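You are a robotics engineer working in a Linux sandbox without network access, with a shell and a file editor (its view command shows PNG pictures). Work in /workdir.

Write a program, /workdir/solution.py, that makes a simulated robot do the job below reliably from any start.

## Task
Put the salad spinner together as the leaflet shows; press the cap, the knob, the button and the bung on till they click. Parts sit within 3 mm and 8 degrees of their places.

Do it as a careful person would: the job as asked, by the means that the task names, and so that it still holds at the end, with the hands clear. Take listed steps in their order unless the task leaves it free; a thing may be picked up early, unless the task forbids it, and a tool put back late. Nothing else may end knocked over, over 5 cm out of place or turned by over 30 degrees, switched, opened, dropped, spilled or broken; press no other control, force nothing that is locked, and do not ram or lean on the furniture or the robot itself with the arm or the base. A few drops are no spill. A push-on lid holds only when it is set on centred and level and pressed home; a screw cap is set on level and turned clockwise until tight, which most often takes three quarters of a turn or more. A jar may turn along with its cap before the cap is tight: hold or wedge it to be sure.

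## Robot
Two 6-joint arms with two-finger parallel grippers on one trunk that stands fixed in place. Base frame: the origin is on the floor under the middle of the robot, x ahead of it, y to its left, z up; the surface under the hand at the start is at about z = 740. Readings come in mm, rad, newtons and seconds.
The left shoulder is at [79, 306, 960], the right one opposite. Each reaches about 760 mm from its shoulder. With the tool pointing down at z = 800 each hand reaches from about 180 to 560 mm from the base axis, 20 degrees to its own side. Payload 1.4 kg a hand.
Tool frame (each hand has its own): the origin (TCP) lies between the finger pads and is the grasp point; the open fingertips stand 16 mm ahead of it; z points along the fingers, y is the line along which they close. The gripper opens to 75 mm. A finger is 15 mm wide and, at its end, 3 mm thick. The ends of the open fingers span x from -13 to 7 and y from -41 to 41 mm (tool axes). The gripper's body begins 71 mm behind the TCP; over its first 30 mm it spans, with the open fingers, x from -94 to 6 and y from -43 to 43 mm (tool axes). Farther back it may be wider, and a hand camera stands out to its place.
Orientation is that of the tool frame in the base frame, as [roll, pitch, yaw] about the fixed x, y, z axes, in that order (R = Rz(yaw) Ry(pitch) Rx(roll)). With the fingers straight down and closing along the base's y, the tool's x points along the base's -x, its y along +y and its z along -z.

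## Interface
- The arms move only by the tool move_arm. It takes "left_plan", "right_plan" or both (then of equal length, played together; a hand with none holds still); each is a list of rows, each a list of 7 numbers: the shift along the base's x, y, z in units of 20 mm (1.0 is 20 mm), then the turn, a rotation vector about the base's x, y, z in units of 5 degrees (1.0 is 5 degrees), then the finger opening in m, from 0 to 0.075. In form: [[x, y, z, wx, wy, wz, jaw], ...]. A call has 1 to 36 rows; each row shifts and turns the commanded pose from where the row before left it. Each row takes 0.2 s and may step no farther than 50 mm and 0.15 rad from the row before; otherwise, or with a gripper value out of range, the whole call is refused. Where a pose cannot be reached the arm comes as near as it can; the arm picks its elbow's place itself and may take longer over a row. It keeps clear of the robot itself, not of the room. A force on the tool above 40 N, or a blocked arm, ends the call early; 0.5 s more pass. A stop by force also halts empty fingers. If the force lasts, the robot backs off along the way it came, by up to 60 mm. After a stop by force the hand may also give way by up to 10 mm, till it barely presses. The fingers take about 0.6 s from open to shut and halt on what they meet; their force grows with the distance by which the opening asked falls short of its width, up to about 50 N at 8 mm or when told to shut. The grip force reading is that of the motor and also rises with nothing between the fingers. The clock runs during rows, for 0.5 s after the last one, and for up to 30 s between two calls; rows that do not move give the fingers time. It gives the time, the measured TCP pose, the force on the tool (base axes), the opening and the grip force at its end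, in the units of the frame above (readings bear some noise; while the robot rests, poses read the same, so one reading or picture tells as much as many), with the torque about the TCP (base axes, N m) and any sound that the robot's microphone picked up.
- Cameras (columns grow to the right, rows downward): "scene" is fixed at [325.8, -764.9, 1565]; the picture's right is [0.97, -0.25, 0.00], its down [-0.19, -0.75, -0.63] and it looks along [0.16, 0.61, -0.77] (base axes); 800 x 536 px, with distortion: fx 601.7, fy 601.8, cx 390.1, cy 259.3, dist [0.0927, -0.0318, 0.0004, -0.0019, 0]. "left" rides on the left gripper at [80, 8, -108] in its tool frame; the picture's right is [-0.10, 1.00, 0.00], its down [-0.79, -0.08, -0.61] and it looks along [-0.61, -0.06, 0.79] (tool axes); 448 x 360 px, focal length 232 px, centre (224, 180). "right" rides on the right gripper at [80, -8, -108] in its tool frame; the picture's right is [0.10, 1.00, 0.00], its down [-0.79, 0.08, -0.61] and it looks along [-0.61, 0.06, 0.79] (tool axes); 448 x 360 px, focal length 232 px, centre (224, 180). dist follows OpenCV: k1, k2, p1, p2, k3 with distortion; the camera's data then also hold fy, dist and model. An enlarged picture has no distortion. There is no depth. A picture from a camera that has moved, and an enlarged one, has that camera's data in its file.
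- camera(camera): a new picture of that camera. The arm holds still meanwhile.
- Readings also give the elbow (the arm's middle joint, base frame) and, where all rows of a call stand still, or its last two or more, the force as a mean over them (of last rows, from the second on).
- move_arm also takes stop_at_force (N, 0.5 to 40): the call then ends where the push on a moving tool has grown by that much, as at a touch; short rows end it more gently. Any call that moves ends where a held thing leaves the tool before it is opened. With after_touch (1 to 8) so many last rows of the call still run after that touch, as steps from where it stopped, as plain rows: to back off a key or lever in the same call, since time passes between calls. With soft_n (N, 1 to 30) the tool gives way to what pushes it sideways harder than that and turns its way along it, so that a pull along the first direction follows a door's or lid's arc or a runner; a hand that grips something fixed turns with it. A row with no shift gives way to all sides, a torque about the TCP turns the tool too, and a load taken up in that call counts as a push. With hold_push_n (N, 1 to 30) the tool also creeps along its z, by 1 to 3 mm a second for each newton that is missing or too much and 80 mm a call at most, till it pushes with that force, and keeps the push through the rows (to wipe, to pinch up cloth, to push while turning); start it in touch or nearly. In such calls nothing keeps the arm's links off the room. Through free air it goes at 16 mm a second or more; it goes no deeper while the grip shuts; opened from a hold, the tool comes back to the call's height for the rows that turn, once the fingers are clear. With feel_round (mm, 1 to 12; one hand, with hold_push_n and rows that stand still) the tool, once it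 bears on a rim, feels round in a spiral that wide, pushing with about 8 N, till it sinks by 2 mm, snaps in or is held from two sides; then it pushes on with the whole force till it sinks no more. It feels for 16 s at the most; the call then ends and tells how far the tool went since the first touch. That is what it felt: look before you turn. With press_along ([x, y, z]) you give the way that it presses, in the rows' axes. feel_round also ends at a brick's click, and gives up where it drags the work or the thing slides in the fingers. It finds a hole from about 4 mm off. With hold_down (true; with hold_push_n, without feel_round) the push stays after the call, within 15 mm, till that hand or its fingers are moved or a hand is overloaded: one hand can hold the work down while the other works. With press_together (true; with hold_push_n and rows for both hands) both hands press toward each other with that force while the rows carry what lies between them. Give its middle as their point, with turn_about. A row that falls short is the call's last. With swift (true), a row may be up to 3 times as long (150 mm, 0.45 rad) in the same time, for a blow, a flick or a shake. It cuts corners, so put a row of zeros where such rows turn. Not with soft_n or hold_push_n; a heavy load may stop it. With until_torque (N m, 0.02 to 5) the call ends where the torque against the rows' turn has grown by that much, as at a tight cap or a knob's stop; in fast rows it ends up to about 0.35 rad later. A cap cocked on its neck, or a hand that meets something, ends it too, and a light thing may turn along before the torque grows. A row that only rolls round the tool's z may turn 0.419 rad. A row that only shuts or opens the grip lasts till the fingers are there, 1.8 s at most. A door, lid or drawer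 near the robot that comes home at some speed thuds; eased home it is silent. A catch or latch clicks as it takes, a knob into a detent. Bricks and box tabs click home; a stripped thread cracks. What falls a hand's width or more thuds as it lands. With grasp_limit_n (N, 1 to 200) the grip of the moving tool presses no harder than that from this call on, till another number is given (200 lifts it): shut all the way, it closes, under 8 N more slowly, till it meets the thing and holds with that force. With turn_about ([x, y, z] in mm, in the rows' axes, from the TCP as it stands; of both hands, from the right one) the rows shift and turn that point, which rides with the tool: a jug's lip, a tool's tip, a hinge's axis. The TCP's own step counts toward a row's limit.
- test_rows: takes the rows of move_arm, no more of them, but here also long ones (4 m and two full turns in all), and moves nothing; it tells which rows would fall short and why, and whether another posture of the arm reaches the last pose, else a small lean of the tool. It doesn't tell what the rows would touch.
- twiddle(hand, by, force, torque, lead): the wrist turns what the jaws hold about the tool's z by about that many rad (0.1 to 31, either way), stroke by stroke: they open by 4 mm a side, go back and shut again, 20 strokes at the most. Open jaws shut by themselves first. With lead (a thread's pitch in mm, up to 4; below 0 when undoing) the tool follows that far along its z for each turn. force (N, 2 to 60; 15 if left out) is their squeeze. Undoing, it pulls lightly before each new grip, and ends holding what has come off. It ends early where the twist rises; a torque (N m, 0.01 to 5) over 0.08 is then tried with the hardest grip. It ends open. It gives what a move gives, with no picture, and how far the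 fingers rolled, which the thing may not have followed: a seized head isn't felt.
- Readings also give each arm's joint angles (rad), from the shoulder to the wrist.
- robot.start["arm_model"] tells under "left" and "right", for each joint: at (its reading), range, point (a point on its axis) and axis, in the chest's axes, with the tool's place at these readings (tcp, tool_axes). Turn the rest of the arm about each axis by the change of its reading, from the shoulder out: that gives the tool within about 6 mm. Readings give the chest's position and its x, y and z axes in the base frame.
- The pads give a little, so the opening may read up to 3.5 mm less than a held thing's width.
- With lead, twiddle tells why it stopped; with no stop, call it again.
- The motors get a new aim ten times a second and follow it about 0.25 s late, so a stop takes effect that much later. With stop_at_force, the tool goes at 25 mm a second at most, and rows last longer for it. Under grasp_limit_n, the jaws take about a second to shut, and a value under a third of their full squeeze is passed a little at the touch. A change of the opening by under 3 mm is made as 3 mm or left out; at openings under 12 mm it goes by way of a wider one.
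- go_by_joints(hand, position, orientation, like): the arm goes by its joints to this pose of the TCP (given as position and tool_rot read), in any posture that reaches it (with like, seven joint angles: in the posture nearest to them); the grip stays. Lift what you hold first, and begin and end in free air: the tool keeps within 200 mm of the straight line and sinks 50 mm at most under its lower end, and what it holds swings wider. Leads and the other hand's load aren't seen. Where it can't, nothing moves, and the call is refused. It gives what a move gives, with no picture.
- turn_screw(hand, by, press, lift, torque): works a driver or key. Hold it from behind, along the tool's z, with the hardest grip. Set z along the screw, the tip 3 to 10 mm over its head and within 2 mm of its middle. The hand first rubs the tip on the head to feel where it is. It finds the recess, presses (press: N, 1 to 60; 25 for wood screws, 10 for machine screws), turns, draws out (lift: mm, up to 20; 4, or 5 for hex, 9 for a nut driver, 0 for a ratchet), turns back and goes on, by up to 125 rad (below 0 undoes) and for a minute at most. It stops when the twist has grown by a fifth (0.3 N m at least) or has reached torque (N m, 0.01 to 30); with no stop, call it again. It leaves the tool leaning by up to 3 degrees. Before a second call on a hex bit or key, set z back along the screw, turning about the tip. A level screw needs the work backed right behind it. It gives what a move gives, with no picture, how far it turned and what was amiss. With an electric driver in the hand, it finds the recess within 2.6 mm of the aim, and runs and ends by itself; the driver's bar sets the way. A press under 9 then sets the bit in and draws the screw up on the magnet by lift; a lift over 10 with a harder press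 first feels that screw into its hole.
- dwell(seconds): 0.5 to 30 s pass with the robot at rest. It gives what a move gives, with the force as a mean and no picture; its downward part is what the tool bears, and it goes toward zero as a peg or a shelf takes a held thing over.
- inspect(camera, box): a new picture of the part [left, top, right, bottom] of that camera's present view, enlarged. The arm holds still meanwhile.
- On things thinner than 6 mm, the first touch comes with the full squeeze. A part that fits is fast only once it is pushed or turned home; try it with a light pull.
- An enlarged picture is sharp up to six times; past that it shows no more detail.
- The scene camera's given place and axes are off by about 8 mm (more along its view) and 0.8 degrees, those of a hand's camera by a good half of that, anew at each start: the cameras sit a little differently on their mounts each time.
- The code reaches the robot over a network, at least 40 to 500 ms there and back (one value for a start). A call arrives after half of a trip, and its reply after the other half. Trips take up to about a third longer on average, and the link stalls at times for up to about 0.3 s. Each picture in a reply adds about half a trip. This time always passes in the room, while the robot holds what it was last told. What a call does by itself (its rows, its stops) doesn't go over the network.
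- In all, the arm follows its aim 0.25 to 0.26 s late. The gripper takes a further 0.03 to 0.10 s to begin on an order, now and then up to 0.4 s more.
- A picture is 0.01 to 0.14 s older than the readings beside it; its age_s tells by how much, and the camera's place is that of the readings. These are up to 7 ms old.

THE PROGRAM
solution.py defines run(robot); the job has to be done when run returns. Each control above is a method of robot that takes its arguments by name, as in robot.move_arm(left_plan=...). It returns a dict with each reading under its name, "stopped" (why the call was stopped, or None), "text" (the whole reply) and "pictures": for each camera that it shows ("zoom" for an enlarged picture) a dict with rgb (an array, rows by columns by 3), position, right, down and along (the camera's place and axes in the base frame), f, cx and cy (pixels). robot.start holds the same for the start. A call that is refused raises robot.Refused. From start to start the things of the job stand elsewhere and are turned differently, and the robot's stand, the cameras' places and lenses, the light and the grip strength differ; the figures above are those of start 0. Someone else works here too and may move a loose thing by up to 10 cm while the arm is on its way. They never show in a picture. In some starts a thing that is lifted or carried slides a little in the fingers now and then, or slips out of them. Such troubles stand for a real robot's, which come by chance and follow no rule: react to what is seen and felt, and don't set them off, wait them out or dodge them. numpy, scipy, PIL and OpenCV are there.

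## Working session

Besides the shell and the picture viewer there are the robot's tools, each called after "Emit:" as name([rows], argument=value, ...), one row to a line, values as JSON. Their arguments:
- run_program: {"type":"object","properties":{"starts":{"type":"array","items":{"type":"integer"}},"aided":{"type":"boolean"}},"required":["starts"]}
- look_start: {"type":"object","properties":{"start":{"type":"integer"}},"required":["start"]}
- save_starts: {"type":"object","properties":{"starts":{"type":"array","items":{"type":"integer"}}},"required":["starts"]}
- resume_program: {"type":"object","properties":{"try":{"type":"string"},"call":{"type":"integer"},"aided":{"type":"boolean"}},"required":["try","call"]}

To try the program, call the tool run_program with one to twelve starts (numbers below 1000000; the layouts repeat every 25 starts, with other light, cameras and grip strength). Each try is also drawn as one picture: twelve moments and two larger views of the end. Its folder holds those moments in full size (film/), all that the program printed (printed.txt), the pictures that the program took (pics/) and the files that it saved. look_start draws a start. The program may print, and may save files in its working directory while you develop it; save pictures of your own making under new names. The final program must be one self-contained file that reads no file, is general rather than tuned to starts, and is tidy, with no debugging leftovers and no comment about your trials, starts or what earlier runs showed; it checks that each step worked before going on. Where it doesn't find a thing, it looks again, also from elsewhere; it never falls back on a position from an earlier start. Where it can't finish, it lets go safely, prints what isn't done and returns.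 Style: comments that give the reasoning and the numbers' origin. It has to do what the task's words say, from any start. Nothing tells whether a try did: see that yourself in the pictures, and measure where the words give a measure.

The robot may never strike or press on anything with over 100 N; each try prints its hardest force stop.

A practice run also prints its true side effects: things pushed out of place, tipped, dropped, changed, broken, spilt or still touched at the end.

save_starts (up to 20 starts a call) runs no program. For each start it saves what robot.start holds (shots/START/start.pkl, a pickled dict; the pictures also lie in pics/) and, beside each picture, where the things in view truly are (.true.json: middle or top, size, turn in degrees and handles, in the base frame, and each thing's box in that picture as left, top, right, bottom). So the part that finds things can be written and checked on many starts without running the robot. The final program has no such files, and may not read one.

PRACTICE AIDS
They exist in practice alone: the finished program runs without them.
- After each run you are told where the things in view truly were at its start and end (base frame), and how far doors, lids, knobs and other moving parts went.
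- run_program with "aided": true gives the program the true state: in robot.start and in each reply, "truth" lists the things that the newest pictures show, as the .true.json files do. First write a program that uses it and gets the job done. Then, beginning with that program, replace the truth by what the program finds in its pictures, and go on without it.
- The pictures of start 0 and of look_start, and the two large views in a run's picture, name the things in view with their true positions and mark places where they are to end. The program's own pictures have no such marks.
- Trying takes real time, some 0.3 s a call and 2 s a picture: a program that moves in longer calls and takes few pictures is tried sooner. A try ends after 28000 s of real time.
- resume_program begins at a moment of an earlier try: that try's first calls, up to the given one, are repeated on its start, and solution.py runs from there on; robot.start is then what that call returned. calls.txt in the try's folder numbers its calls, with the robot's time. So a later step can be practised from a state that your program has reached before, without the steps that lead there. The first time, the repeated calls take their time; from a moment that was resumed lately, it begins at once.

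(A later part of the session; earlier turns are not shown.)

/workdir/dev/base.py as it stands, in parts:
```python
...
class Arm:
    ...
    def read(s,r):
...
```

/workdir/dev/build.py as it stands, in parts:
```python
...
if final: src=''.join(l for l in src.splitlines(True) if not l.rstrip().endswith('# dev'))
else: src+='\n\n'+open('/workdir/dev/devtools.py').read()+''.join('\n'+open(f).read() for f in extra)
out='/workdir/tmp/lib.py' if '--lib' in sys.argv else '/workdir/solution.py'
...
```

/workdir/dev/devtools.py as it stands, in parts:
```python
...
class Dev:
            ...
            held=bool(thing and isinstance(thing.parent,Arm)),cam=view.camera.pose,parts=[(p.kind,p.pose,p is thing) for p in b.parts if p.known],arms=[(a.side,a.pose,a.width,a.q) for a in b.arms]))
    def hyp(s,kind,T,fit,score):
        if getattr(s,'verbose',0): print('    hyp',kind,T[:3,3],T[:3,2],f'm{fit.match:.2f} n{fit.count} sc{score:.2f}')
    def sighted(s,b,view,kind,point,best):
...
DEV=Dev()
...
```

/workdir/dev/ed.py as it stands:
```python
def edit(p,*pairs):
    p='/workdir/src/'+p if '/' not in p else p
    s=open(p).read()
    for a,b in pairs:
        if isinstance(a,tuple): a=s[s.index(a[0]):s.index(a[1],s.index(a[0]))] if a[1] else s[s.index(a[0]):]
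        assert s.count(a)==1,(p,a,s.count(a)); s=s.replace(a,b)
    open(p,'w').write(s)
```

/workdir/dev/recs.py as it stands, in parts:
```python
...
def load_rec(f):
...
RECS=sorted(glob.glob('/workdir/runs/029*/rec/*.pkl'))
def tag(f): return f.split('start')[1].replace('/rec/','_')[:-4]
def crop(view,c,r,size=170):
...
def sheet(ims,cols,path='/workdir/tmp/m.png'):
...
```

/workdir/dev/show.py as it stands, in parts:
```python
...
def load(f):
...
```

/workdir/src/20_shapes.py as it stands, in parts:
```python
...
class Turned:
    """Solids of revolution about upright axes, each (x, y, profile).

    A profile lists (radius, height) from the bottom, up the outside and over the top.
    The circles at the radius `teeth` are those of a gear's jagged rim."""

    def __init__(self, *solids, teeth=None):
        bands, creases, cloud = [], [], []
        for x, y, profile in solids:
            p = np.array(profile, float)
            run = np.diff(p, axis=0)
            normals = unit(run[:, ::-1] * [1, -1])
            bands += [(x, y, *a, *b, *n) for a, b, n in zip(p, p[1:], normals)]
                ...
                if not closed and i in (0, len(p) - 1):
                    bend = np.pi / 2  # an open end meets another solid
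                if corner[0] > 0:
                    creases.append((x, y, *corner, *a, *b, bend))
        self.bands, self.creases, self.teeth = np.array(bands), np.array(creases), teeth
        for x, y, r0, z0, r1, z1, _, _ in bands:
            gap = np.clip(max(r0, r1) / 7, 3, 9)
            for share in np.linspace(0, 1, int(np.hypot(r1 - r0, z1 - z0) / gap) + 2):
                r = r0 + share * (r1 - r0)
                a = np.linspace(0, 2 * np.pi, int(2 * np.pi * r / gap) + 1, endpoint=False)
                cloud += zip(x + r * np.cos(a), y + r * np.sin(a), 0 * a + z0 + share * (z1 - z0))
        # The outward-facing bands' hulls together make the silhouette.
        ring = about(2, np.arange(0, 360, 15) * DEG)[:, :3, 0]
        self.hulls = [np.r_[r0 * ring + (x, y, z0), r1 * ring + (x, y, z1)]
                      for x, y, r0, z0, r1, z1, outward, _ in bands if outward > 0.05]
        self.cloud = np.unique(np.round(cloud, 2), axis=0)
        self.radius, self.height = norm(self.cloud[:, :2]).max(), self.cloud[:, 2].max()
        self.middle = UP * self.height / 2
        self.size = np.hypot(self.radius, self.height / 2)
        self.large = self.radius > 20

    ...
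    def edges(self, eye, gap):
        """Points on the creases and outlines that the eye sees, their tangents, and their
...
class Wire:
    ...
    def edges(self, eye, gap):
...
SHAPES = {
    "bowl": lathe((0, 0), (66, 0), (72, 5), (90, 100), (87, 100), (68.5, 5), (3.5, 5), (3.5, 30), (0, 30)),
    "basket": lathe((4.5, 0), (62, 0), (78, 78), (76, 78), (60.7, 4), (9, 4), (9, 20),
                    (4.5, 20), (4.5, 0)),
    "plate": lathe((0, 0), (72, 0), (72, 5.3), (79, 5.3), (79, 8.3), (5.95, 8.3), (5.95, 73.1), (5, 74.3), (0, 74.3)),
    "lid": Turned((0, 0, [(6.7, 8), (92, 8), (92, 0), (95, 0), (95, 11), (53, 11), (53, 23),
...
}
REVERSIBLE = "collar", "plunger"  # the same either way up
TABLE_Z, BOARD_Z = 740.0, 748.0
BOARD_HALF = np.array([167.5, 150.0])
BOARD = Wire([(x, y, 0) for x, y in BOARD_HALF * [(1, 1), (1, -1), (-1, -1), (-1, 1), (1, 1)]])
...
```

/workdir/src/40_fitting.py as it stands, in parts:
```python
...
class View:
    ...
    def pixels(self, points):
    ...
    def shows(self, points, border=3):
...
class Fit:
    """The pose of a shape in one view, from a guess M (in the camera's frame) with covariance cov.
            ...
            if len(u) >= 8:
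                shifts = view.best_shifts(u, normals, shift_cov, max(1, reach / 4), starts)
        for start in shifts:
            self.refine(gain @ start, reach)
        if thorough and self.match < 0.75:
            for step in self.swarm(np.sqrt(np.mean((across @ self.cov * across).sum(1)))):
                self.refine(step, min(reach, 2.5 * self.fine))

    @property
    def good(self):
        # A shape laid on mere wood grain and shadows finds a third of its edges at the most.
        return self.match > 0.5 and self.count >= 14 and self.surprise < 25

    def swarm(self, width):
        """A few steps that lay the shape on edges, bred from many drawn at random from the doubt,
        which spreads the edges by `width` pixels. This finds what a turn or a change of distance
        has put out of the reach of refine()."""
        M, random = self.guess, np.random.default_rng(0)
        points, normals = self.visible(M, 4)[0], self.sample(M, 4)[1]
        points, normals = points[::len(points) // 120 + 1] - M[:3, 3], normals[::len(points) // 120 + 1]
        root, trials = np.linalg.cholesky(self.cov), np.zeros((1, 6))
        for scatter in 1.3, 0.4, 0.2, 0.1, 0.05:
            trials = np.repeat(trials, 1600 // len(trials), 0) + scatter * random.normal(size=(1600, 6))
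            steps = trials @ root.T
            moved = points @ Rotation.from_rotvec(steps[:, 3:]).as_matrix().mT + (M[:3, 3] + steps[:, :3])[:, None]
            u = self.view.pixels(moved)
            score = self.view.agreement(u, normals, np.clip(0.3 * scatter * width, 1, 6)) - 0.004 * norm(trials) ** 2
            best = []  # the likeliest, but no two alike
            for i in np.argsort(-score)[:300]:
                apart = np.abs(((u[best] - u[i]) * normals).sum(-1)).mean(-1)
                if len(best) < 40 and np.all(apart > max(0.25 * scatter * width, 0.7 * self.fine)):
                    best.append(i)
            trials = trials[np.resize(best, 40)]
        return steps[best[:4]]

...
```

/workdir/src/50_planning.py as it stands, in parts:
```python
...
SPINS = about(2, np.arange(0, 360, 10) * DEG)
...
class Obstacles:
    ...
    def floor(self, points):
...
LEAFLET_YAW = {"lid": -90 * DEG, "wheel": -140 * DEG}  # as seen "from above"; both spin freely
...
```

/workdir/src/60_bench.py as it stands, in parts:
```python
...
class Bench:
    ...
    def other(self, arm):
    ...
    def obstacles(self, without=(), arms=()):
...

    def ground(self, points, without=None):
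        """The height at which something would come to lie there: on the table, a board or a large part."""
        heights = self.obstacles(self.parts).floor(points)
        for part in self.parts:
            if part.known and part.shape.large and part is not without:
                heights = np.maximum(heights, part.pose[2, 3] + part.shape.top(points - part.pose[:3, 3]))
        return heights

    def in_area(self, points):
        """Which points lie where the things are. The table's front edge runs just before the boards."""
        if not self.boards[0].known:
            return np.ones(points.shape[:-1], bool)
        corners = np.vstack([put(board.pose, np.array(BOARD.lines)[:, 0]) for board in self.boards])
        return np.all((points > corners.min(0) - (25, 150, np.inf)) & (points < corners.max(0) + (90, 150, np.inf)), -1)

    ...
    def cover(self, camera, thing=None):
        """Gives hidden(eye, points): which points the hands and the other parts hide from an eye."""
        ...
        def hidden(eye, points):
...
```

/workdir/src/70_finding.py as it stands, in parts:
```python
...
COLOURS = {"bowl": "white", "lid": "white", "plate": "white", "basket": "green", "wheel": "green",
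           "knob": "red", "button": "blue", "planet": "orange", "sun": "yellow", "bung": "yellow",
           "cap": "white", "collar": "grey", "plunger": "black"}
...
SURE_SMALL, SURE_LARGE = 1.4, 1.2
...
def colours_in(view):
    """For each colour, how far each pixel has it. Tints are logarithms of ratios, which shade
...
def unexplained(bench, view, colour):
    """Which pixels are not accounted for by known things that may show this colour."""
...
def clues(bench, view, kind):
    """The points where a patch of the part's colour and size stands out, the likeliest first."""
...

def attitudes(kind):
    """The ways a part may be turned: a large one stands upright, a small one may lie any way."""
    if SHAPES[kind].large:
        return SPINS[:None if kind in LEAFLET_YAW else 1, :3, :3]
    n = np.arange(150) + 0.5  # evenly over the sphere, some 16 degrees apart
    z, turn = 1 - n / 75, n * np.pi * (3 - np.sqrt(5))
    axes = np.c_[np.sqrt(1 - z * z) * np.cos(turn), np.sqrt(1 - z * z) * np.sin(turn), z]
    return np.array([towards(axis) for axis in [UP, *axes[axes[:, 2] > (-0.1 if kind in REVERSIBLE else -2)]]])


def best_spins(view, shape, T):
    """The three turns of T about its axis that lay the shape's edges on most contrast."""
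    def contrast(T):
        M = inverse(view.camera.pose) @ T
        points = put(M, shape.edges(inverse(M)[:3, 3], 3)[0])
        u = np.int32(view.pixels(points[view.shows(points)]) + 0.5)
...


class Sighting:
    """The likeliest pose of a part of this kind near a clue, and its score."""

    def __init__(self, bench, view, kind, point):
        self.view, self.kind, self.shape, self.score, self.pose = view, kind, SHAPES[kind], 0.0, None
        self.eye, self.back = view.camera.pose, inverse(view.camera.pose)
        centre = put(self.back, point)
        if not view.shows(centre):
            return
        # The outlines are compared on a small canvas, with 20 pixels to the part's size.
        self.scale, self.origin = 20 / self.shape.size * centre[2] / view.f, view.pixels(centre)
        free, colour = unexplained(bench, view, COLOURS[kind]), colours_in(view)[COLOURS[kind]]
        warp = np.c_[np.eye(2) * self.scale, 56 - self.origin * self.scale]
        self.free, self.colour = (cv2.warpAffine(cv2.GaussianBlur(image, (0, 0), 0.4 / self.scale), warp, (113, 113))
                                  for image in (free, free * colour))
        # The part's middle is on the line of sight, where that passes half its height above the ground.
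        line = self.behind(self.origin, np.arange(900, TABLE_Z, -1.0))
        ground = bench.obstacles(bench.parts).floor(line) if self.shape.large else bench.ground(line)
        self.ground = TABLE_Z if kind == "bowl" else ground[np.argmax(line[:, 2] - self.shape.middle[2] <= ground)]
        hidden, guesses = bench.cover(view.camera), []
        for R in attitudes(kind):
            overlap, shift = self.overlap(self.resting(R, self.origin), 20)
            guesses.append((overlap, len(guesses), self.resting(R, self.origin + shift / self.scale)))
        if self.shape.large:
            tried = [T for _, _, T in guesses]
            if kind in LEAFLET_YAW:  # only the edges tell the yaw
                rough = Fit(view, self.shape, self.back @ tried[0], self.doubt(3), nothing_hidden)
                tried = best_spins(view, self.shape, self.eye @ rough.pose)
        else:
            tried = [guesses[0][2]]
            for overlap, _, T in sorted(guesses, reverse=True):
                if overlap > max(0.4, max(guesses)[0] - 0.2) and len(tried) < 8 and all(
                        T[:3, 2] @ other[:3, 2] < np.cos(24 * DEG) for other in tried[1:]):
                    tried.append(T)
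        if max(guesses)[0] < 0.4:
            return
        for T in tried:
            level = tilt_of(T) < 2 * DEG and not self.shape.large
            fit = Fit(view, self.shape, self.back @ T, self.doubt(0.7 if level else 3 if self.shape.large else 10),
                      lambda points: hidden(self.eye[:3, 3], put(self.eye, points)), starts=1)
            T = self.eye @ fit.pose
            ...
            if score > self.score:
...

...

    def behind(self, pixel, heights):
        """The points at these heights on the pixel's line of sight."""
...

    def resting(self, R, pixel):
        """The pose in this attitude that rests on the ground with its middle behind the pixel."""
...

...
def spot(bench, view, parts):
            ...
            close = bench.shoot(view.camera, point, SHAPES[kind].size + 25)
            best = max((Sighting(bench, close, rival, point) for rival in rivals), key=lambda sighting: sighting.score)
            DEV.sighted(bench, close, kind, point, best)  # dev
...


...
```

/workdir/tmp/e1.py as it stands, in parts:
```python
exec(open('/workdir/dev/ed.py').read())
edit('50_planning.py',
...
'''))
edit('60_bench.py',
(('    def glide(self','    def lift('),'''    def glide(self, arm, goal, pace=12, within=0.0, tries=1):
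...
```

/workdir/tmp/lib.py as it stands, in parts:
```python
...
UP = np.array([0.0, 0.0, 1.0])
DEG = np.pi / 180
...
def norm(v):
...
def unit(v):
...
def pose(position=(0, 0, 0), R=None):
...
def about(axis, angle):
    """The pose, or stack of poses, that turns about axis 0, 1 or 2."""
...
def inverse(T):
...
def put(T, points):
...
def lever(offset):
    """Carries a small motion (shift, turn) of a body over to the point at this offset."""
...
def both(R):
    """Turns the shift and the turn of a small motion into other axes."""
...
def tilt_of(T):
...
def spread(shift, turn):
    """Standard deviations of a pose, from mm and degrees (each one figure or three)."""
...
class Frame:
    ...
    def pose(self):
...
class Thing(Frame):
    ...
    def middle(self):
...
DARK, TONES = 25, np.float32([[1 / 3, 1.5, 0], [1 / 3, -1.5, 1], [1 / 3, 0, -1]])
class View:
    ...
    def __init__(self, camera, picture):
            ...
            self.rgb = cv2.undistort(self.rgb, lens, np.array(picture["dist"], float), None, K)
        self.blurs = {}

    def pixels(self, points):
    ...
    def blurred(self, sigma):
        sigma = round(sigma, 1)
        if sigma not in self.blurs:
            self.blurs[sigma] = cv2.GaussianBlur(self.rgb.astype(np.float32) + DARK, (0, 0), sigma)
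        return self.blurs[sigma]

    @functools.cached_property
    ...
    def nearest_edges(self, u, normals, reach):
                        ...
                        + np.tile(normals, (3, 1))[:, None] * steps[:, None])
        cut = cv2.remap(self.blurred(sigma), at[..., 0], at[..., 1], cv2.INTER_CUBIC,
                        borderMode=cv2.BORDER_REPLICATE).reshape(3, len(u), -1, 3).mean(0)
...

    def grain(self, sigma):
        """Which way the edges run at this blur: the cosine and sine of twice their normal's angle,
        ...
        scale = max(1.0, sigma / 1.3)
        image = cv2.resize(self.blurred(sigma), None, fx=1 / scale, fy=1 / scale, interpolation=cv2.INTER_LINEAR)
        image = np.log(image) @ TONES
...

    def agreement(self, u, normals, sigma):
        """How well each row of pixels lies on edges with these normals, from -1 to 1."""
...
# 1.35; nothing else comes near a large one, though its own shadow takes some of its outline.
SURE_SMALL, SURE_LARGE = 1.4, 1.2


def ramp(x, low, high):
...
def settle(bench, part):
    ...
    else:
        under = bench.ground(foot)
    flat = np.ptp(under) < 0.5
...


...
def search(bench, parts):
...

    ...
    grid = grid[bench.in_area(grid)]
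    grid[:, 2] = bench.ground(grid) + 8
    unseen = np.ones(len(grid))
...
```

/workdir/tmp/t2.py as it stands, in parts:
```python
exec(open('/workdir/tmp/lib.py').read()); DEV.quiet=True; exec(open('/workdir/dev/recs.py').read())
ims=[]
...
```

View /workdir/tmp/m.png

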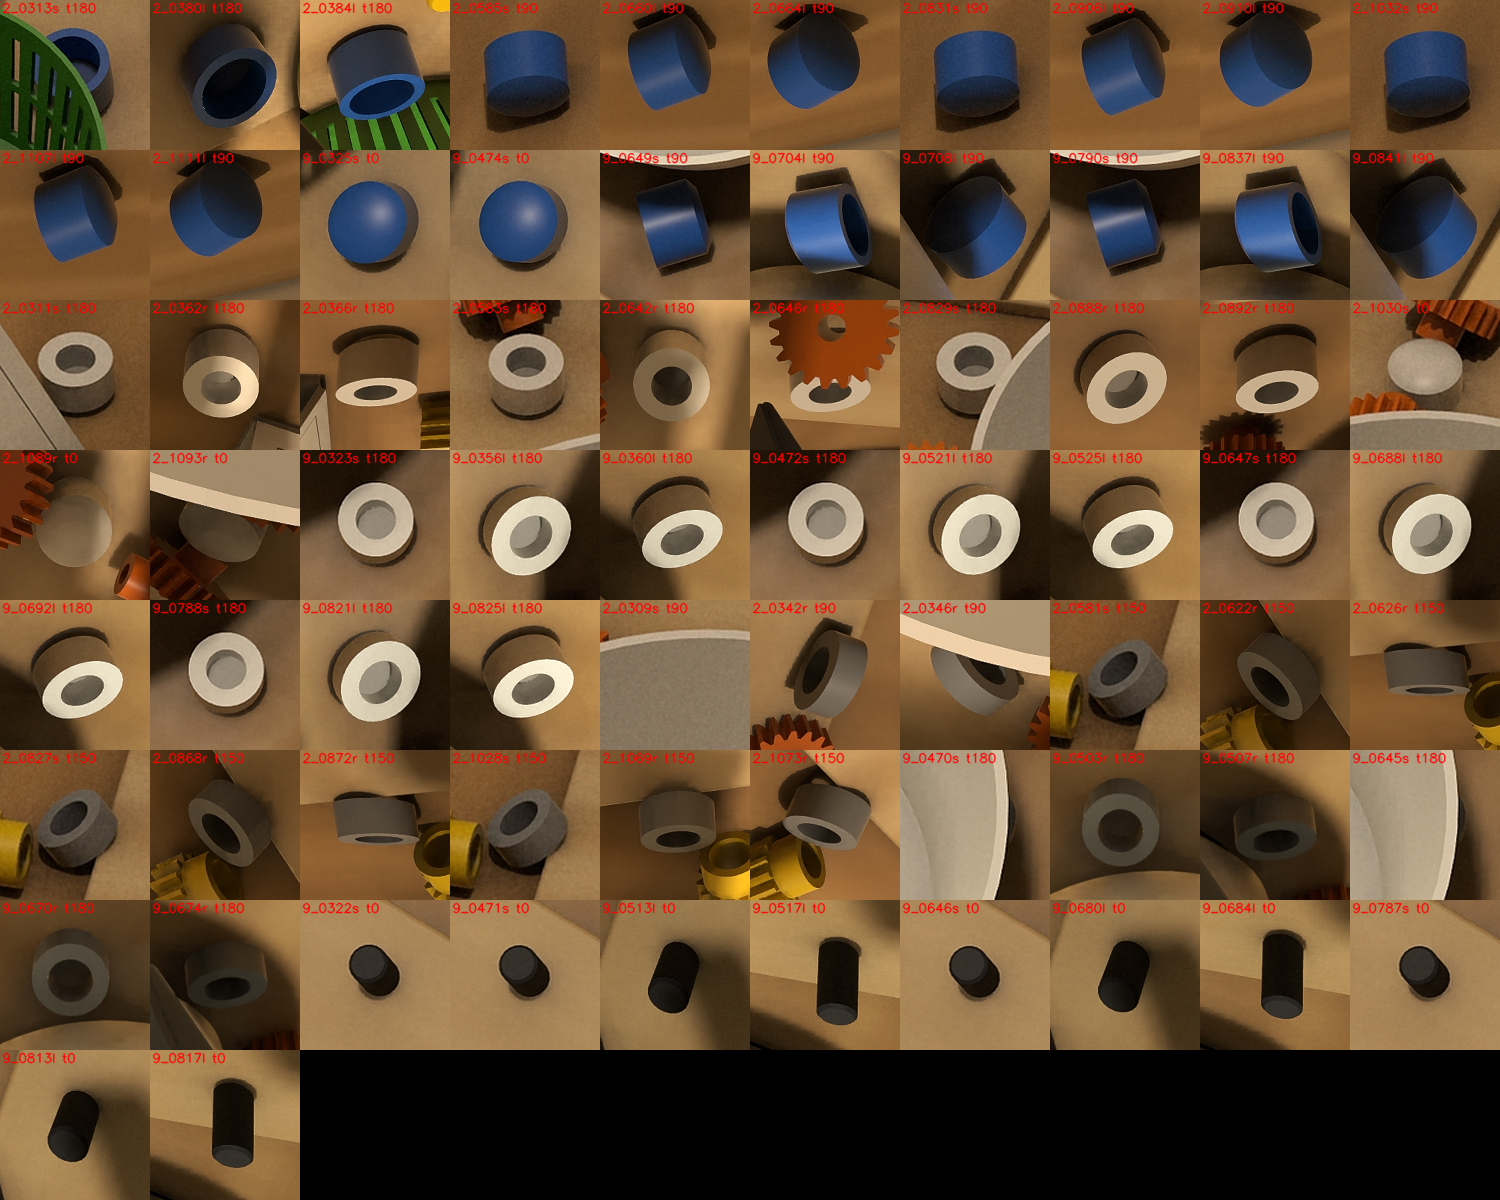

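```bash
cd /workdir; cat > tmp/e2.py <<'E'
exec(open('/workdir/dev/ed.py').read())
edit('20_shapes.py',
('''    The circles at the radius `teeth` are those of a gear's jagged rim."""''','''    The circles at the radius `teeth` are those of a gear's jagged rim; grip widths show that
    it bears 1.9 mm farther in."""'''),
('''                r = r0 + share * (r1 - r0)
''','''                r = min(r0 + share * (r1 - r0), teeth - 1.9 if teeth else np.inf)
'''),
('''        self.size = np.hypot(self.radius, self.height / 2)
''','''        self.size = np.hypot(teeth or self.radius, self.height / 2)
        self.flip = pose(2 * self.middle) @ about(0, np.pi)
'''),
('''REVERSIBLE = "collar", "plunger"  # the same either way up
''','''REVERSIBLE = "collar", "plunger"  # the same either way up
LYING = {"planet": (90, 130), "knob": (83,), "bung": (122,)}  # their tilts when fallen over; the others' is 90
'''))
edit('70_finding.py',
(('def attitudes(kind):','def best_spins'),'''def resting_tilts(kind):
    """The tilts at which a part can rest on level ground; a large one is taken to stand upright."""
    return np.radians([0] if SHAPES[kind].large else [0, *LYING.get(kind, [90]), 180])


def leaning_attitudes():
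    """Against an edge or another thing, a part may rest any way: axes all round, 16 degrees apart."""
    n = np.arange(150) + 0.5
    return about(2, n * np.pi * (3 - np.sqrt(5))) @ about(1, np.arccos(1 - n / 75))


'''),
(('class Sighting:','    def behind('),'''class Sighting:
    """The likeliest pose of a part of this kind near a clue. `score` tells whether there is such a
    part at all; `rank` compares it with other poses and kinds."""

    def __init__(self, bench, view, kind, point):
        self.view, self.kind, self.shape = view, kind, SHAPES[kind]
        self.rank, self.score, self.pose = 0.0, 0.0, None
        self.eye, self.back, self.hidden = view.camera.pose, inverse(view.camera.pose), bench.cover(view.camera)
        centre = put(self.back, point)
        if not view.shows(centre):
            return
        # The outlines are compared on a small canvas, with 20 pixels to the part's size.
        self.scale, self.origin = 20 / self.shape.size * centre[2] / view.f, view.pixels(centre)
        free, colour = unexplained(bench, view, COLOURS[kind]), colours_in(view)[COLOURS[kind]]
        warp = np.c_[np.eye(2) * self.scale, 56 - self.origin * self.scale]
        self.free, self.colour = (cv2.warpAffine(cv2.GaussianBlur(image, (0, 0), 0.4 / self.scale), warp, (113, 113))
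                                  for image in (free, free * colour))
        # The part's middle is on the line of sight, where that passes half its height above the ground.
        line = self.behind(self.origin, np.arange(900, TABLE_Z, -1.0))
        ground = bench.obstacles(bench.parts).floor(line) if self.shape.large else bench.ground(line)
        self.ground = TABLE_Z if kind == "bowl" else ground[np.argmax(line[:, 2] - self.shape.middle[2] <= ground)]
        if self.shape.large:
            tried = self.likeliest(np.eye(4)[None], 1)
            if tried and kind in LEAFLET_YAW:  # only the edges tell the yaw
                tried = best_spins(view, self.shape, self.judge(tried[0])[2])
        else:
            lying = np.vstack([SPINS @ about(1, tilt) for tilt in resting_tilts(kind)[1:-1]])
            tried = (self.likeliest(about(1, [0, np.pi]), 2) + self.likeliest(lying, 4)
                     + self.likeliest(leaning_attitudes(), 5))
        if tried:
            best = max(map(self.judge, tried), key=lambda verdict: verdict[0])
            if not self.shape.large:
                best = max(best, self.judge(best[2] @ self.shape.flip), key=lambda verdict: verdict[0])
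            self.rank, self.score, self.pose = best

    def likeliest(self, attitudes, count):
        """The poses in these attitudes whose outlines best cover the colour, no two alike."""
        guesses, chosen = [], []
        for R in attitudes[attitudes[:, 2, 2] > (-0.1 if self.kind in REVERSIBLE else -2), :3, :3]:
            overlap, shift = self.overlap(self.resting(R, self.origin), 20)
            guesses.append((overlap, self.resting(R, self.origin + shift / self.scale)))
        for overlap, T in sorted(guesses, key=lambda guess: -guess[0]):
            if overlap > 0.4 and all(T[:3, 2] @ other[:3, 2] < np.cos(24 * DEG) for other in chosen):
                chosen.append(T)
        return chosen[:count]

    def judge(self, T):
        """Fits the part's edges from this guess; gives the rank, the score and the pose."""
        steady = np.abs(tilt_of(T) - resting_tilts(self.kind)).min() < 1.5 * DEG
        tilt, aside = 3 if self.shape.large else 0.7 if steady else 10, 0.2 * self.shape.size
        A = both(self.back[:3, :3]) @ lever(-T[:3, :3] @ self.shape.middle)
        fit = Fit(self.view, self.shape, self.back @ T, A @ np.diag(spread((aside, aside, 5), (tilt, tilt, 8)) ** 2) @ A.T,
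                  lambda points: self.hidden(self.eye[:3, 3], put(self.eye, points)), starts=1)
        T = self.eye @ fit.pose
        score = fit.match * (fit.count >= 14) + self.overlap(T, 1)[0] + 0.07 * steady
        # An upright cap's edges are all there in the picture of one that is upside down, so a pose
        # also gains by the length of the edges that it explains.
        rank = score + (fit.match - 0.45) * fit.length / (2 * np.pi * self.shape.size) + 0.03 * T[2, 2]
        DEV.hyp(self.kind, T, fit, score, rank)  # dev
        return rank, score, T

'''),
('''key=lambda sighting: sighting.score)''','''key=lambda sighting: sighting.rank)'''))
edit('40_fitting.py',
('''    def swarm(self, width):''','''    @property
    def length(self):
        """How many mm of edges were looked for."""
        return self.count * max(4, self.fine) / self.px

    def swarm(self, width):'''))
s=open('/workdir/dev/devtools.py').read()
s=s.replace("def hyp(s,kind,T,fit,score):","def hyp(s,kind,T,fit,score,rank):").replace("sc{score:.2f}')","sc{score:.2f} rank{rank:.2f} t{tilt_of(T)/DEG:.0f}')")
open('/workdir/dev/devtools.py','w').write(s)
E
python3 tmp/e2.py; python3 dev/build.py --lib
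cat > dev/sighttest.py <<'E'
import sys
exec(open(sys.argv[1]).read()); DEV.quiet=True; exec(open('/workdir/dev/recs.py').read())
ims=[];n=ok=0;t0=time.time()
for f in RECS[int(sys.argv[2])::int(sys.argv[3])]:
    b,v,k,c,t=load_rec(f)
    cl=[p for p in clues(b,v,k) if norm(unit(p-v.camera.pose[:3,3])-unit(c-v.camera.pose[:3,3]))*norm(c-v.camera.pose[:3,3])<16]
    s=Sighting(b,v,k,cl[0] if cl else c); tt=t['tilt']; bt=tilt_of(s.pose)/DEG if s.pose is not None else -1
    err=abs(bt-tt) if k not in REVERSIBLE else min(abs(bt-tt),abs(180-bt-tt))
    n+=1; good=err<10 and s.score>SURE_SMALL; ok+=good
    im,M=crop(v,c,SHAPES[k].size+10,150)
    if s.pose is not None:
        P=inverse(v.camera.pose)@s.pose; u=v.pixels(put(P,SHAPES[k].edges(inverse(P)[:3,3],1.6)[0]))@M[:,:2].T+M[:,2]
        for p in u: cv2.circle(im,(int(p[0]*16),int(p[1]*16)),12,(255,0,255),-1,cv2.LINE_AA,4)
    cv2.putText(im,f"{tag(f)}{v.camera.name[0]} t{tt}",(2,12),0,.42,(0,255,255),1,cv2.LINE_AA); cv2.putText(im,f"t{bt:.0f} s{s.score:.2f} {'' if cl else 'NOCLUE'}",(2,145),0,.42,(0,255,255),1,cv2.LINE_AA)
    ims.append((good,k,tt,im,s.score>SURE_SMALL,bool(cl)))
pickle.dump(ims,open(f'/workdir/tmp/sight{sys.argv[2]}.pkl','wb'))
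print(ok,n,'wrong but sure',sum(not g and su for g,_,_,_,su,_ in ims),'no clue',sum(not i[5] for i in ims),time.time()-t0)
E
cat > dev/sightsheet.py <<'E'
import pickle,numpy as np,cv2,sys
exec(open('/workdir/dev/recs.py').read())
a=pickle.load(open('/workdir/tmp/sight0.pkl','rb'))+pickle.load(open('/workdir/tmp/sight1.pkl','rb'))
sheet([i[3] for i in sorted(a,key=lambda i:i[1]) if eval(sys.argv[1])],10)
E
export OMP_NUM_THREADS=1; for l in lib_old lib; do python3 dev/sighttest.py tmp/$l.py 0 2 & python3 dev/sighttest.py tmp/$l.py 1 2; wait; done; python3 dev/sightsheet.py 'not i[0]'
```

```text
/workdir/tmp/lib.py 2559 lines
70 104 wrong but sure 14 no clue 7 69.32201981544495
68 104 wrong but sure 15 no clue 5 69.57445955276489
93 104 wrong but sure 3 no clue 7 92.87530779838562
84 104 wrong but sure 3 no clue 5 93.24032211303711
```

View /workdir/tmp/m.png

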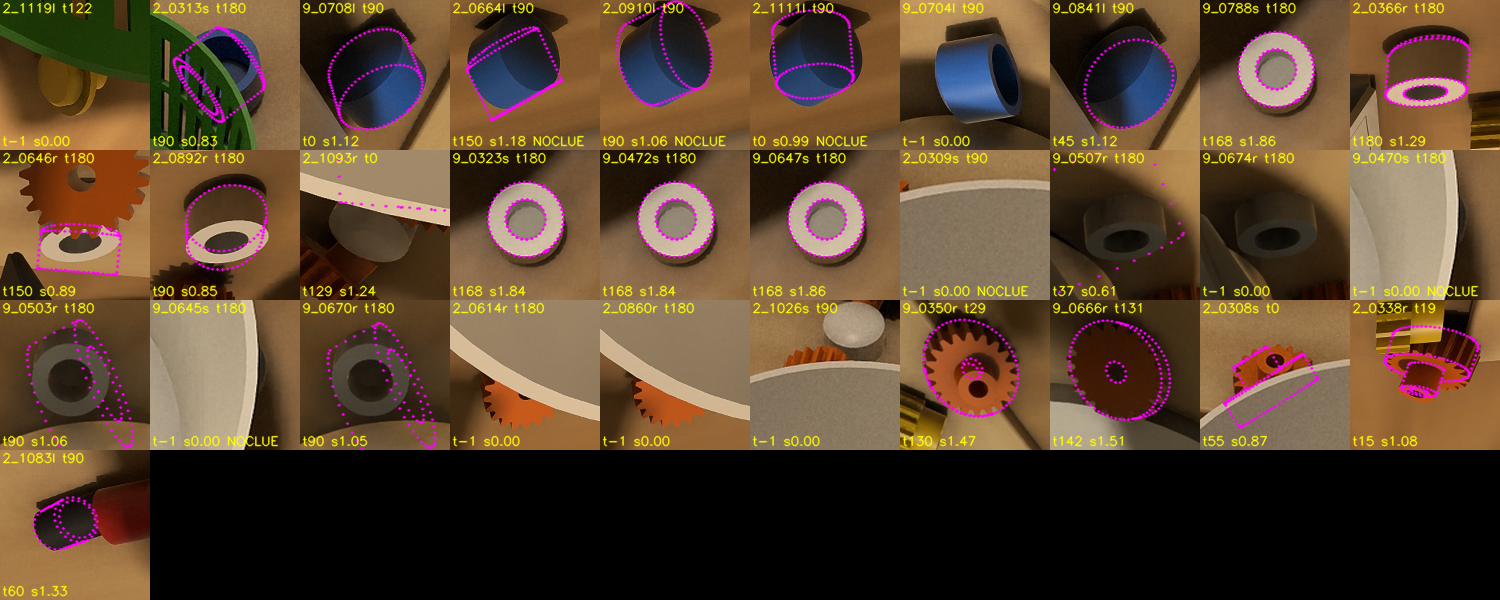

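```bash
cd /workdir; cat > tmp/t3.py <<'E'
exec(open('/workdir/tmp/lib.py').read()); DEV.quiet=True; exec(open('/workdir/dev/recs.py').read())
ims=[]
for f in RECS:
    if tag(f) not in('9_0503','9_0507','9_0674','2_0892','2_0366','2_1093','9_0323','2_1083'): continue
    b,v,k,c,t=load_rec(f); r=lambda x: cv2.resize(x,(224,180))
    red, green, blue = np.log(cv2.GaussianBlur(v.rgb.astype(np.float32), (0, 0), 0.7) + 10).transpose(2, 0, 1)
    g=lambda x: r(np.dstack([np.uint8(np.clip(x,0,1)*255)]*3))
    ims+=[r(np.uint8(255*(v.rgb[...,::-1]/255)**.6)),g(colours_in(v)[COLOURS[k]]),g(unexplained(b,v,COLOURS[k])),g((red-green)/.6),g((green-blue)/.7),g((red-blue)/1.1)]
sheet(ims,6)
for f in RECS:
    if tag(f)=='9_0350':
        b,v,k,c,t=load_rec(f); DEV.verbose=1; Sighting(b,v,k,clues(b,v,k)[0])
E
python3 tmp/t3.py
```

```text
    hyp planet [450.56 -83.72 733.45] [ 0. -0.  1.] m0.23 n90 sc0.91 rank0.72 t0
    hyp planet [446.19 -78.38 760.05] [-0. -0. -1.] m0.31 n30 sc1.07 rank1.00 t180
    hyp planet [437.57 -81.79 757.98] [ 0.76  0.14 -0.64] m0.29 n30 sc1.24 rank1.16 t130
    hyp planet [437.22 -79.08 757.38] [-0.17 -0.75 -0.64] m0.27 n30 sc1.01 rank0.93 t130
    hyp planet [439.9  -77.59 757.26] [ 0.47 -0.6  -0.64] m0.53 n38 sc1.47 rank1.48 t130
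    hyp planet [442.19 -84.59 751.65] [-0.32  0.95 -0.  ] m0.29 n96 sc1.19 rank1.02 t90
    hyp planet [443.55 -80.24 749.89] [-0.81 -0.06  0.58] m0.24 n95 sc1.09 rank0.89 t54
    hyp planet [435.23 -81.07 756.78] [ 0.8   0.14 -0.59] m0.29 n30 sc1.15 rank1.08 t126
    hyp planet [448.23 -84.87 751.39] [-0.46  0.56  0.69] m0.40 n82 sc1.15 rank1.13 t46
    hyp planet [443.82 -78.86 757.51] [-0.22 -0.58 -0.78] m0.43 n30 sc1.30 rank1.27 t142
    hyp planet [439.96 -79.   757.16] [ 0.41 -0.5  -0.77] m0.50 n38 sc1.37 rank1.37 t140
    hyp planet [453.5  -91.6  742.61] [-0.47  0.56  0.68] m0.46 n80 sc1.22 rank1.25 t47
```

View /workdir/tmp/m.png

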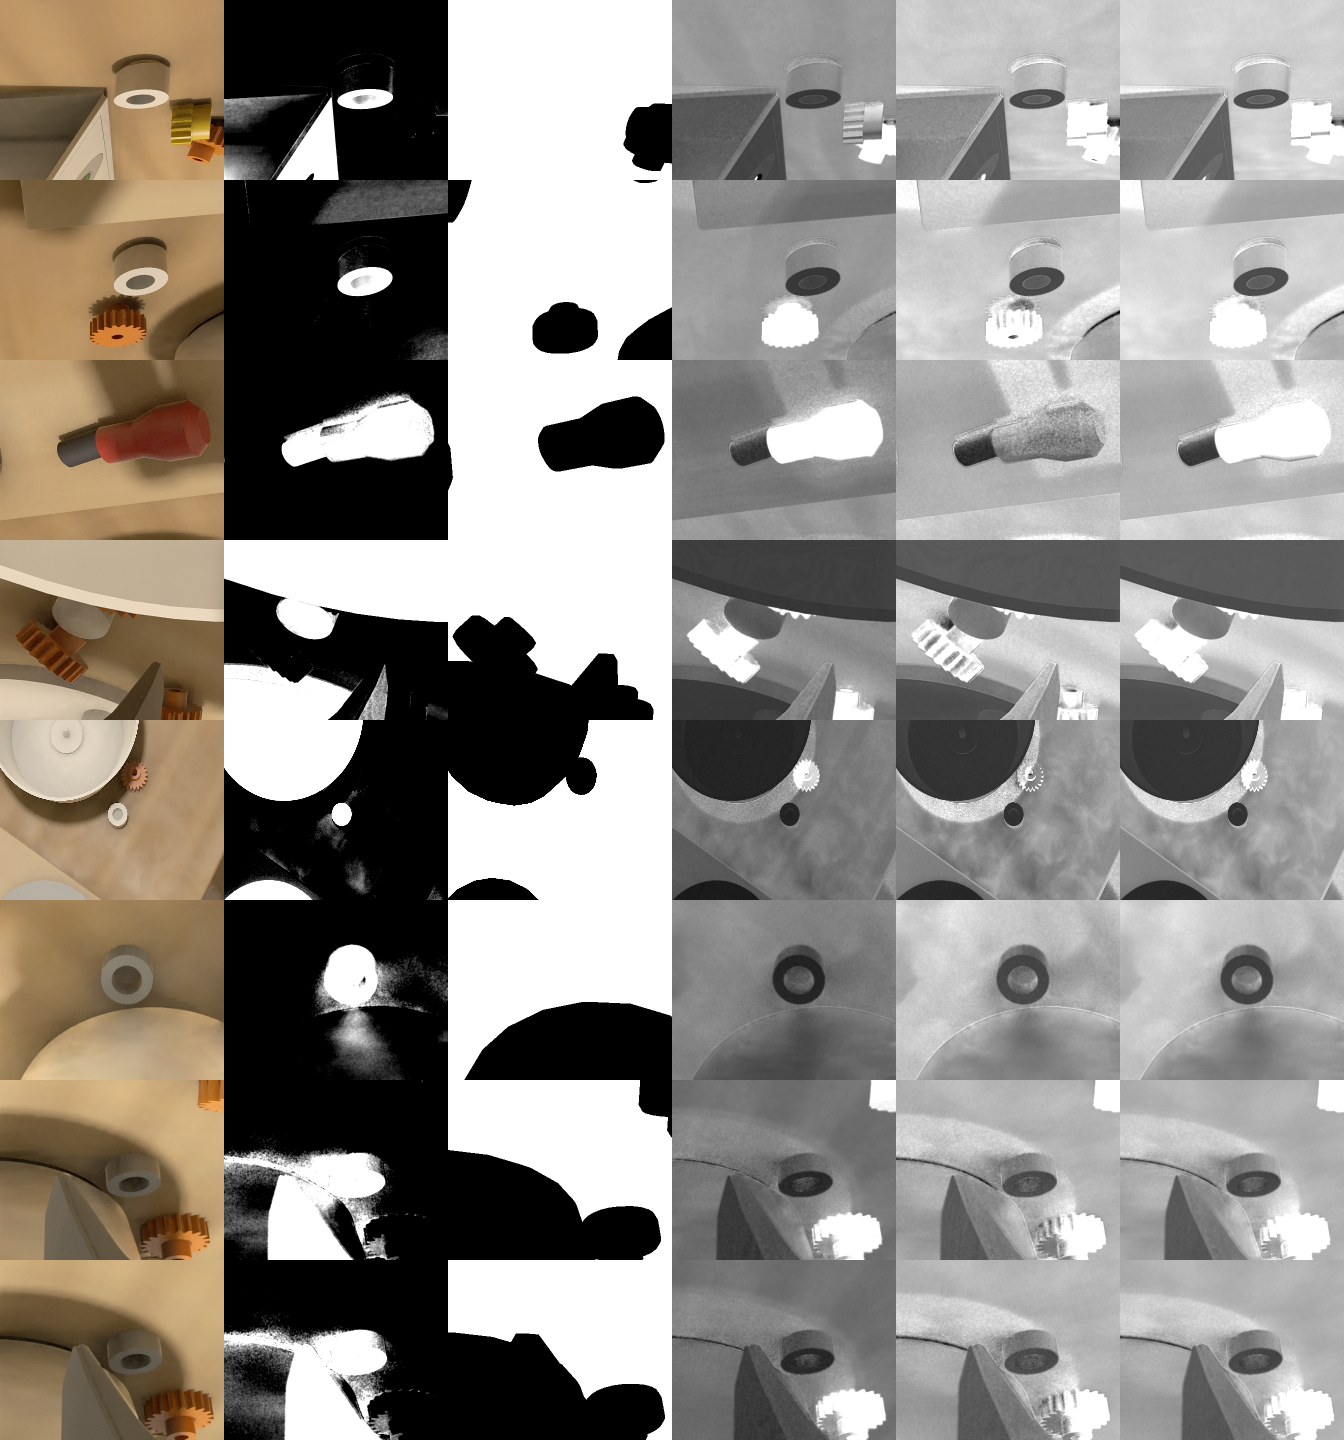

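```bash
cd /workdir; cat > tmp/e3.py <<'E'
exec(open('/workdir/dev/ed.py').read())
edit('40_fitting.py',
('''        self.blurs = {}
''','''        self.blurred, self.grain = functools.cache(self.blurred), functools.lru_cache(4)(self.grain)
'''),
('''        sigma = round(sigma, 1)
        if sigma not in self.blurs:
            self.blurs[sigma] = cv2.GaussianBlur(self.rgb.astype(np.float32) + DARK, (0, 0), sigma)
        return self.blurs[sigma]
''','''        return cv2.GaussianBlur(self.rgb.astype(np.float32) + DARK, (0, 0), sigma)
'''),
('''cut = cv2.remap(self.blurred(sigma),''','''cut = cv2.remap(self.blurred(round(sigma, 1)),'''),
('''image = cv2.resize(self.blurred(sigma),''','''image = cv2.resize(self.blurred(round(sigma, 1)),'''))
edit('60_bench.py',
(('    def ground(self','    def in_area'),'''    def ground(self, points):
        """The height at which something let go at each point would land: on the table, a board or a large part."""
        heights = self.obstacles(self.parts).floor(points)
        for part in self.parts:
            if part.known and part.shape.large:
                top = part.pose[2, 3] + part.shape.top(points - part.pose[:3, 3])
                heights = np.maximum(heights, np.where(top < points[:, 2], top, 0))
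        return heights

'''))
edit('75_searching.py',('bench.ground(grid) + 8','bench.ground(grid + 1000 * UP) + 8'))
edit('70_finding.py',
('under = bench.ground(foot)','under = bench.ground(foot + 7 * UP)'),
(('    def likeliest(','    def judge('),'''    def likeliest(self, attitudes, count):
        """The poses in these attitudes that look most like the picture at a glance, no two alike."""
        guesses, chosen = [], []
        for R in attitudes[attitudes[:, 2, 2] > (-0.1 if self.kind in REVERSIBLE else -2), :3, :3]:
            overlap, shift = self.overlap(self.resting(R, self.origin), 20)
            if overlap > 0.3:
                T = self.resting(R, self.origin + shift / self.scale)
                guesses.append((overlap + GL * self.glance(T), T))
        for _, T in sorted(guesses, key=lambda guess: -guess[0]):
            if all(T[:3, 2] @ other[:3, 2] < np.cos(20 * DEG) for other in chosen):
                chosen.append(T)
        return chosen[:count]

    def glance(self, T):
        """How well the edges at T run along those of the picture, blurred till a gear's teeth merge."""
        M = self.back @ T
        points, tangents, _ = self.shape.edges(inverse(M)[:3, 3], self.shape.size / 8)
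        u, ahead = (self.view.pixels(put(M, at)) for at in (points, points + tangents))
        return self.view.agreement(u[None], unit(ahead - u)[:, ::-1] * [1, -1], SG / self.scale)[0]

'''),
('''/ (2 * np.pi * self.shape.size) + 0.03 * T[2, 2]''','''/ (2 * np.pi * self.shape.size) + 0.03 * T[2, 2] + GR * self.glance(T)'''),
('''SURE_SMALL, SURE_LARGE = 1.4, 1.2
''','''SURE_SMALL, SURE_LARGE = 1.4, 1.2
GL, SG, GR = 1, 1.2, 0.5
'''))
s=open('/workdir/dev/sighttest.py').read()
s=s.replace("ims=[];","exec(sys.argv[4] if len(sys.argv)>4 else '');ims=[];").replace("good=err<10 and s.score>SURE_SMALL","good=err<13 and s.score>1.25").replace("im,s.score>SURE_SMALL,bool(cl)))","im,s.score>1.25,bool(cl),s.score,s.rank,err))").replace("s{s.score:.2f} ","s{s.score:.2f} r{s.rank:.2f}").replace("'NOCLUE'","'NC'")
open('/workdir/dev/sighttest.py','w').write(s)
E
python3 tmp/e3.py; python3 dev/build.py --lib; export OMP_NUM_THREADS=1; for o in "GL=0;GR=0" "GL=1;GR=0.5"; do python3 dev/sighttest.py tmp/lib.py 0 2 $o & python3 dev/sighttest.py tmp/lib.py 1 2 $o; wait; done; python3 dev/sightsheet.py 'not i[0] or i[6]<1.5'
```

```text
Shell command timed out.
Tool interaction exceeded 880.0 seconds.
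```

View /workdir/tmp/m.png

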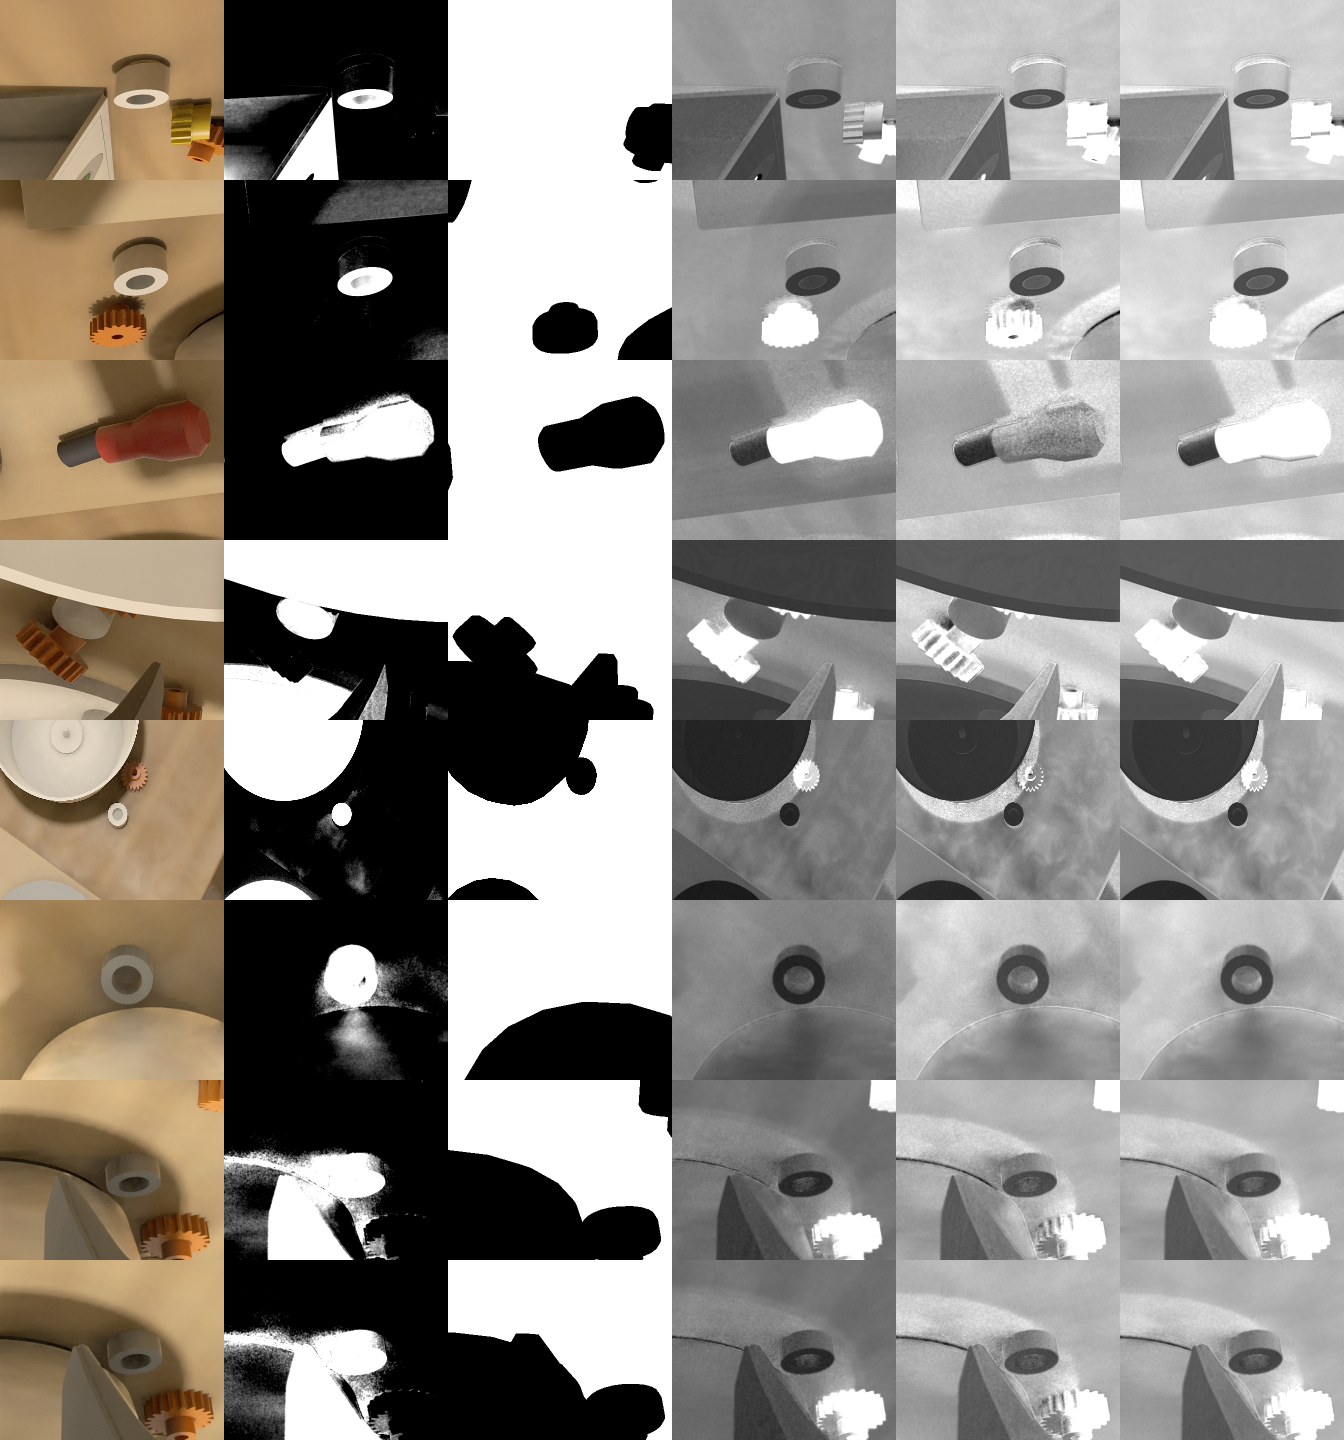

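```bash

```

```text
(no output)
```

```bash
cd /workdir; pkill -f sighttest; free -m; cat > tmp/e4.py <<'E'
exec(open('/workdir/dev/ed.py').read())
edit('40_fitting.py',
('''        self.blurred, self.grain = functools.cache(self.blurred), functools.lru_cache(4)(self.grain)
''','''        self.blurs = {}
'''),
('''        return cv2.GaussianBlur(self.rgb.astype(np.float32) + DARK, (0, 0), sigma)
''','''        sigma = round(sigma, 1)
        if sigma not in self.blurs:
            self.blurs[sigma] = cv2.GaussianBlur(self.rgb.astype(np.float32) + DARK, (0, 0), sigma)
        return self.blurs[sigma]
'''),
('''cut = cv2.remap(self.blurred(round(sigma, 1)),''','''cut = cv2.remap(self.blurred(sigma),'''),
('''image = cv2.resize(self.blurred(round(sigma, 1)),''','''image = cv2.resize(self.blurred(sigma),'''),
('''    def grain(self, sigma):''','''    @functools.lru_cache(2)
    def grain(self, sigma):'''))
E
python3 tmp/e4.py; python3 dev/build.py --lib; export OMP_NUM_THREADS=1; /usr/bin/time -v timeout 200 python3 dev/sighttest.py tmp/lib.py 0 10 2>&1 | grep -E "sure|Maximum res|Error"
```

```text
               total        used        free      shared  buff/cache   available
Mem:            3984         298        3763          13          92        3686
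Swap:              0           0           0
/workdir/tmp/lib.py 2571 lines
```

```bash
cd /workdir; export OMP_NUM_THREADS=1; timeout 200 python3 dev/sighttest.py tmp/lib.py 0 10 2>&1 | tail -5
```

```text
                                ~~~^^^^^^^^^^^^^^^^^^^^^^^^^^^^^^^^^^^^^^
  File "/workdir/dev/sighttest.py", line 17, in <genexpr>
    print(ok,n,'wrong but sure',sum(not g and su for g,_,_,_,su,_ in ims),'no clue',sum(not i[5] for i in ims),time.time()-t0)
                                                     ^^^^^^^^^^^^
ValueError: too many values to unpack (expected 6)
```

```bash
cd /workdir; sed -i 's/for g,_,_,_,su,_ in ims/for g,_,_,_,su,*_ in ims/' dev/sighttest.py; export OMP_NUM_THREADS=1; for o in "GL=0;GR=0" "GL=1;GR=0.5"; do timeout 250 python3 dev/sighttest.py tmp/lib.py 0 2 $o & timeout 250 python3 dev/sighttest.py tmp/lib.py 1 2 $o; wait; done; python3 dev/sightsheet.py 'not i[0] or i[6]<1.5'
```

```text
98 104 wrong but sure 1 no clue 7 113.20665979385376
91 104 wrong but sure 1 no clue 5 115.77025651931763
100 104 wrong but sure 0 no clue 7 115.75025534629822
97 104 wrong but sure 0 no clue 5 116.15662813186646
```

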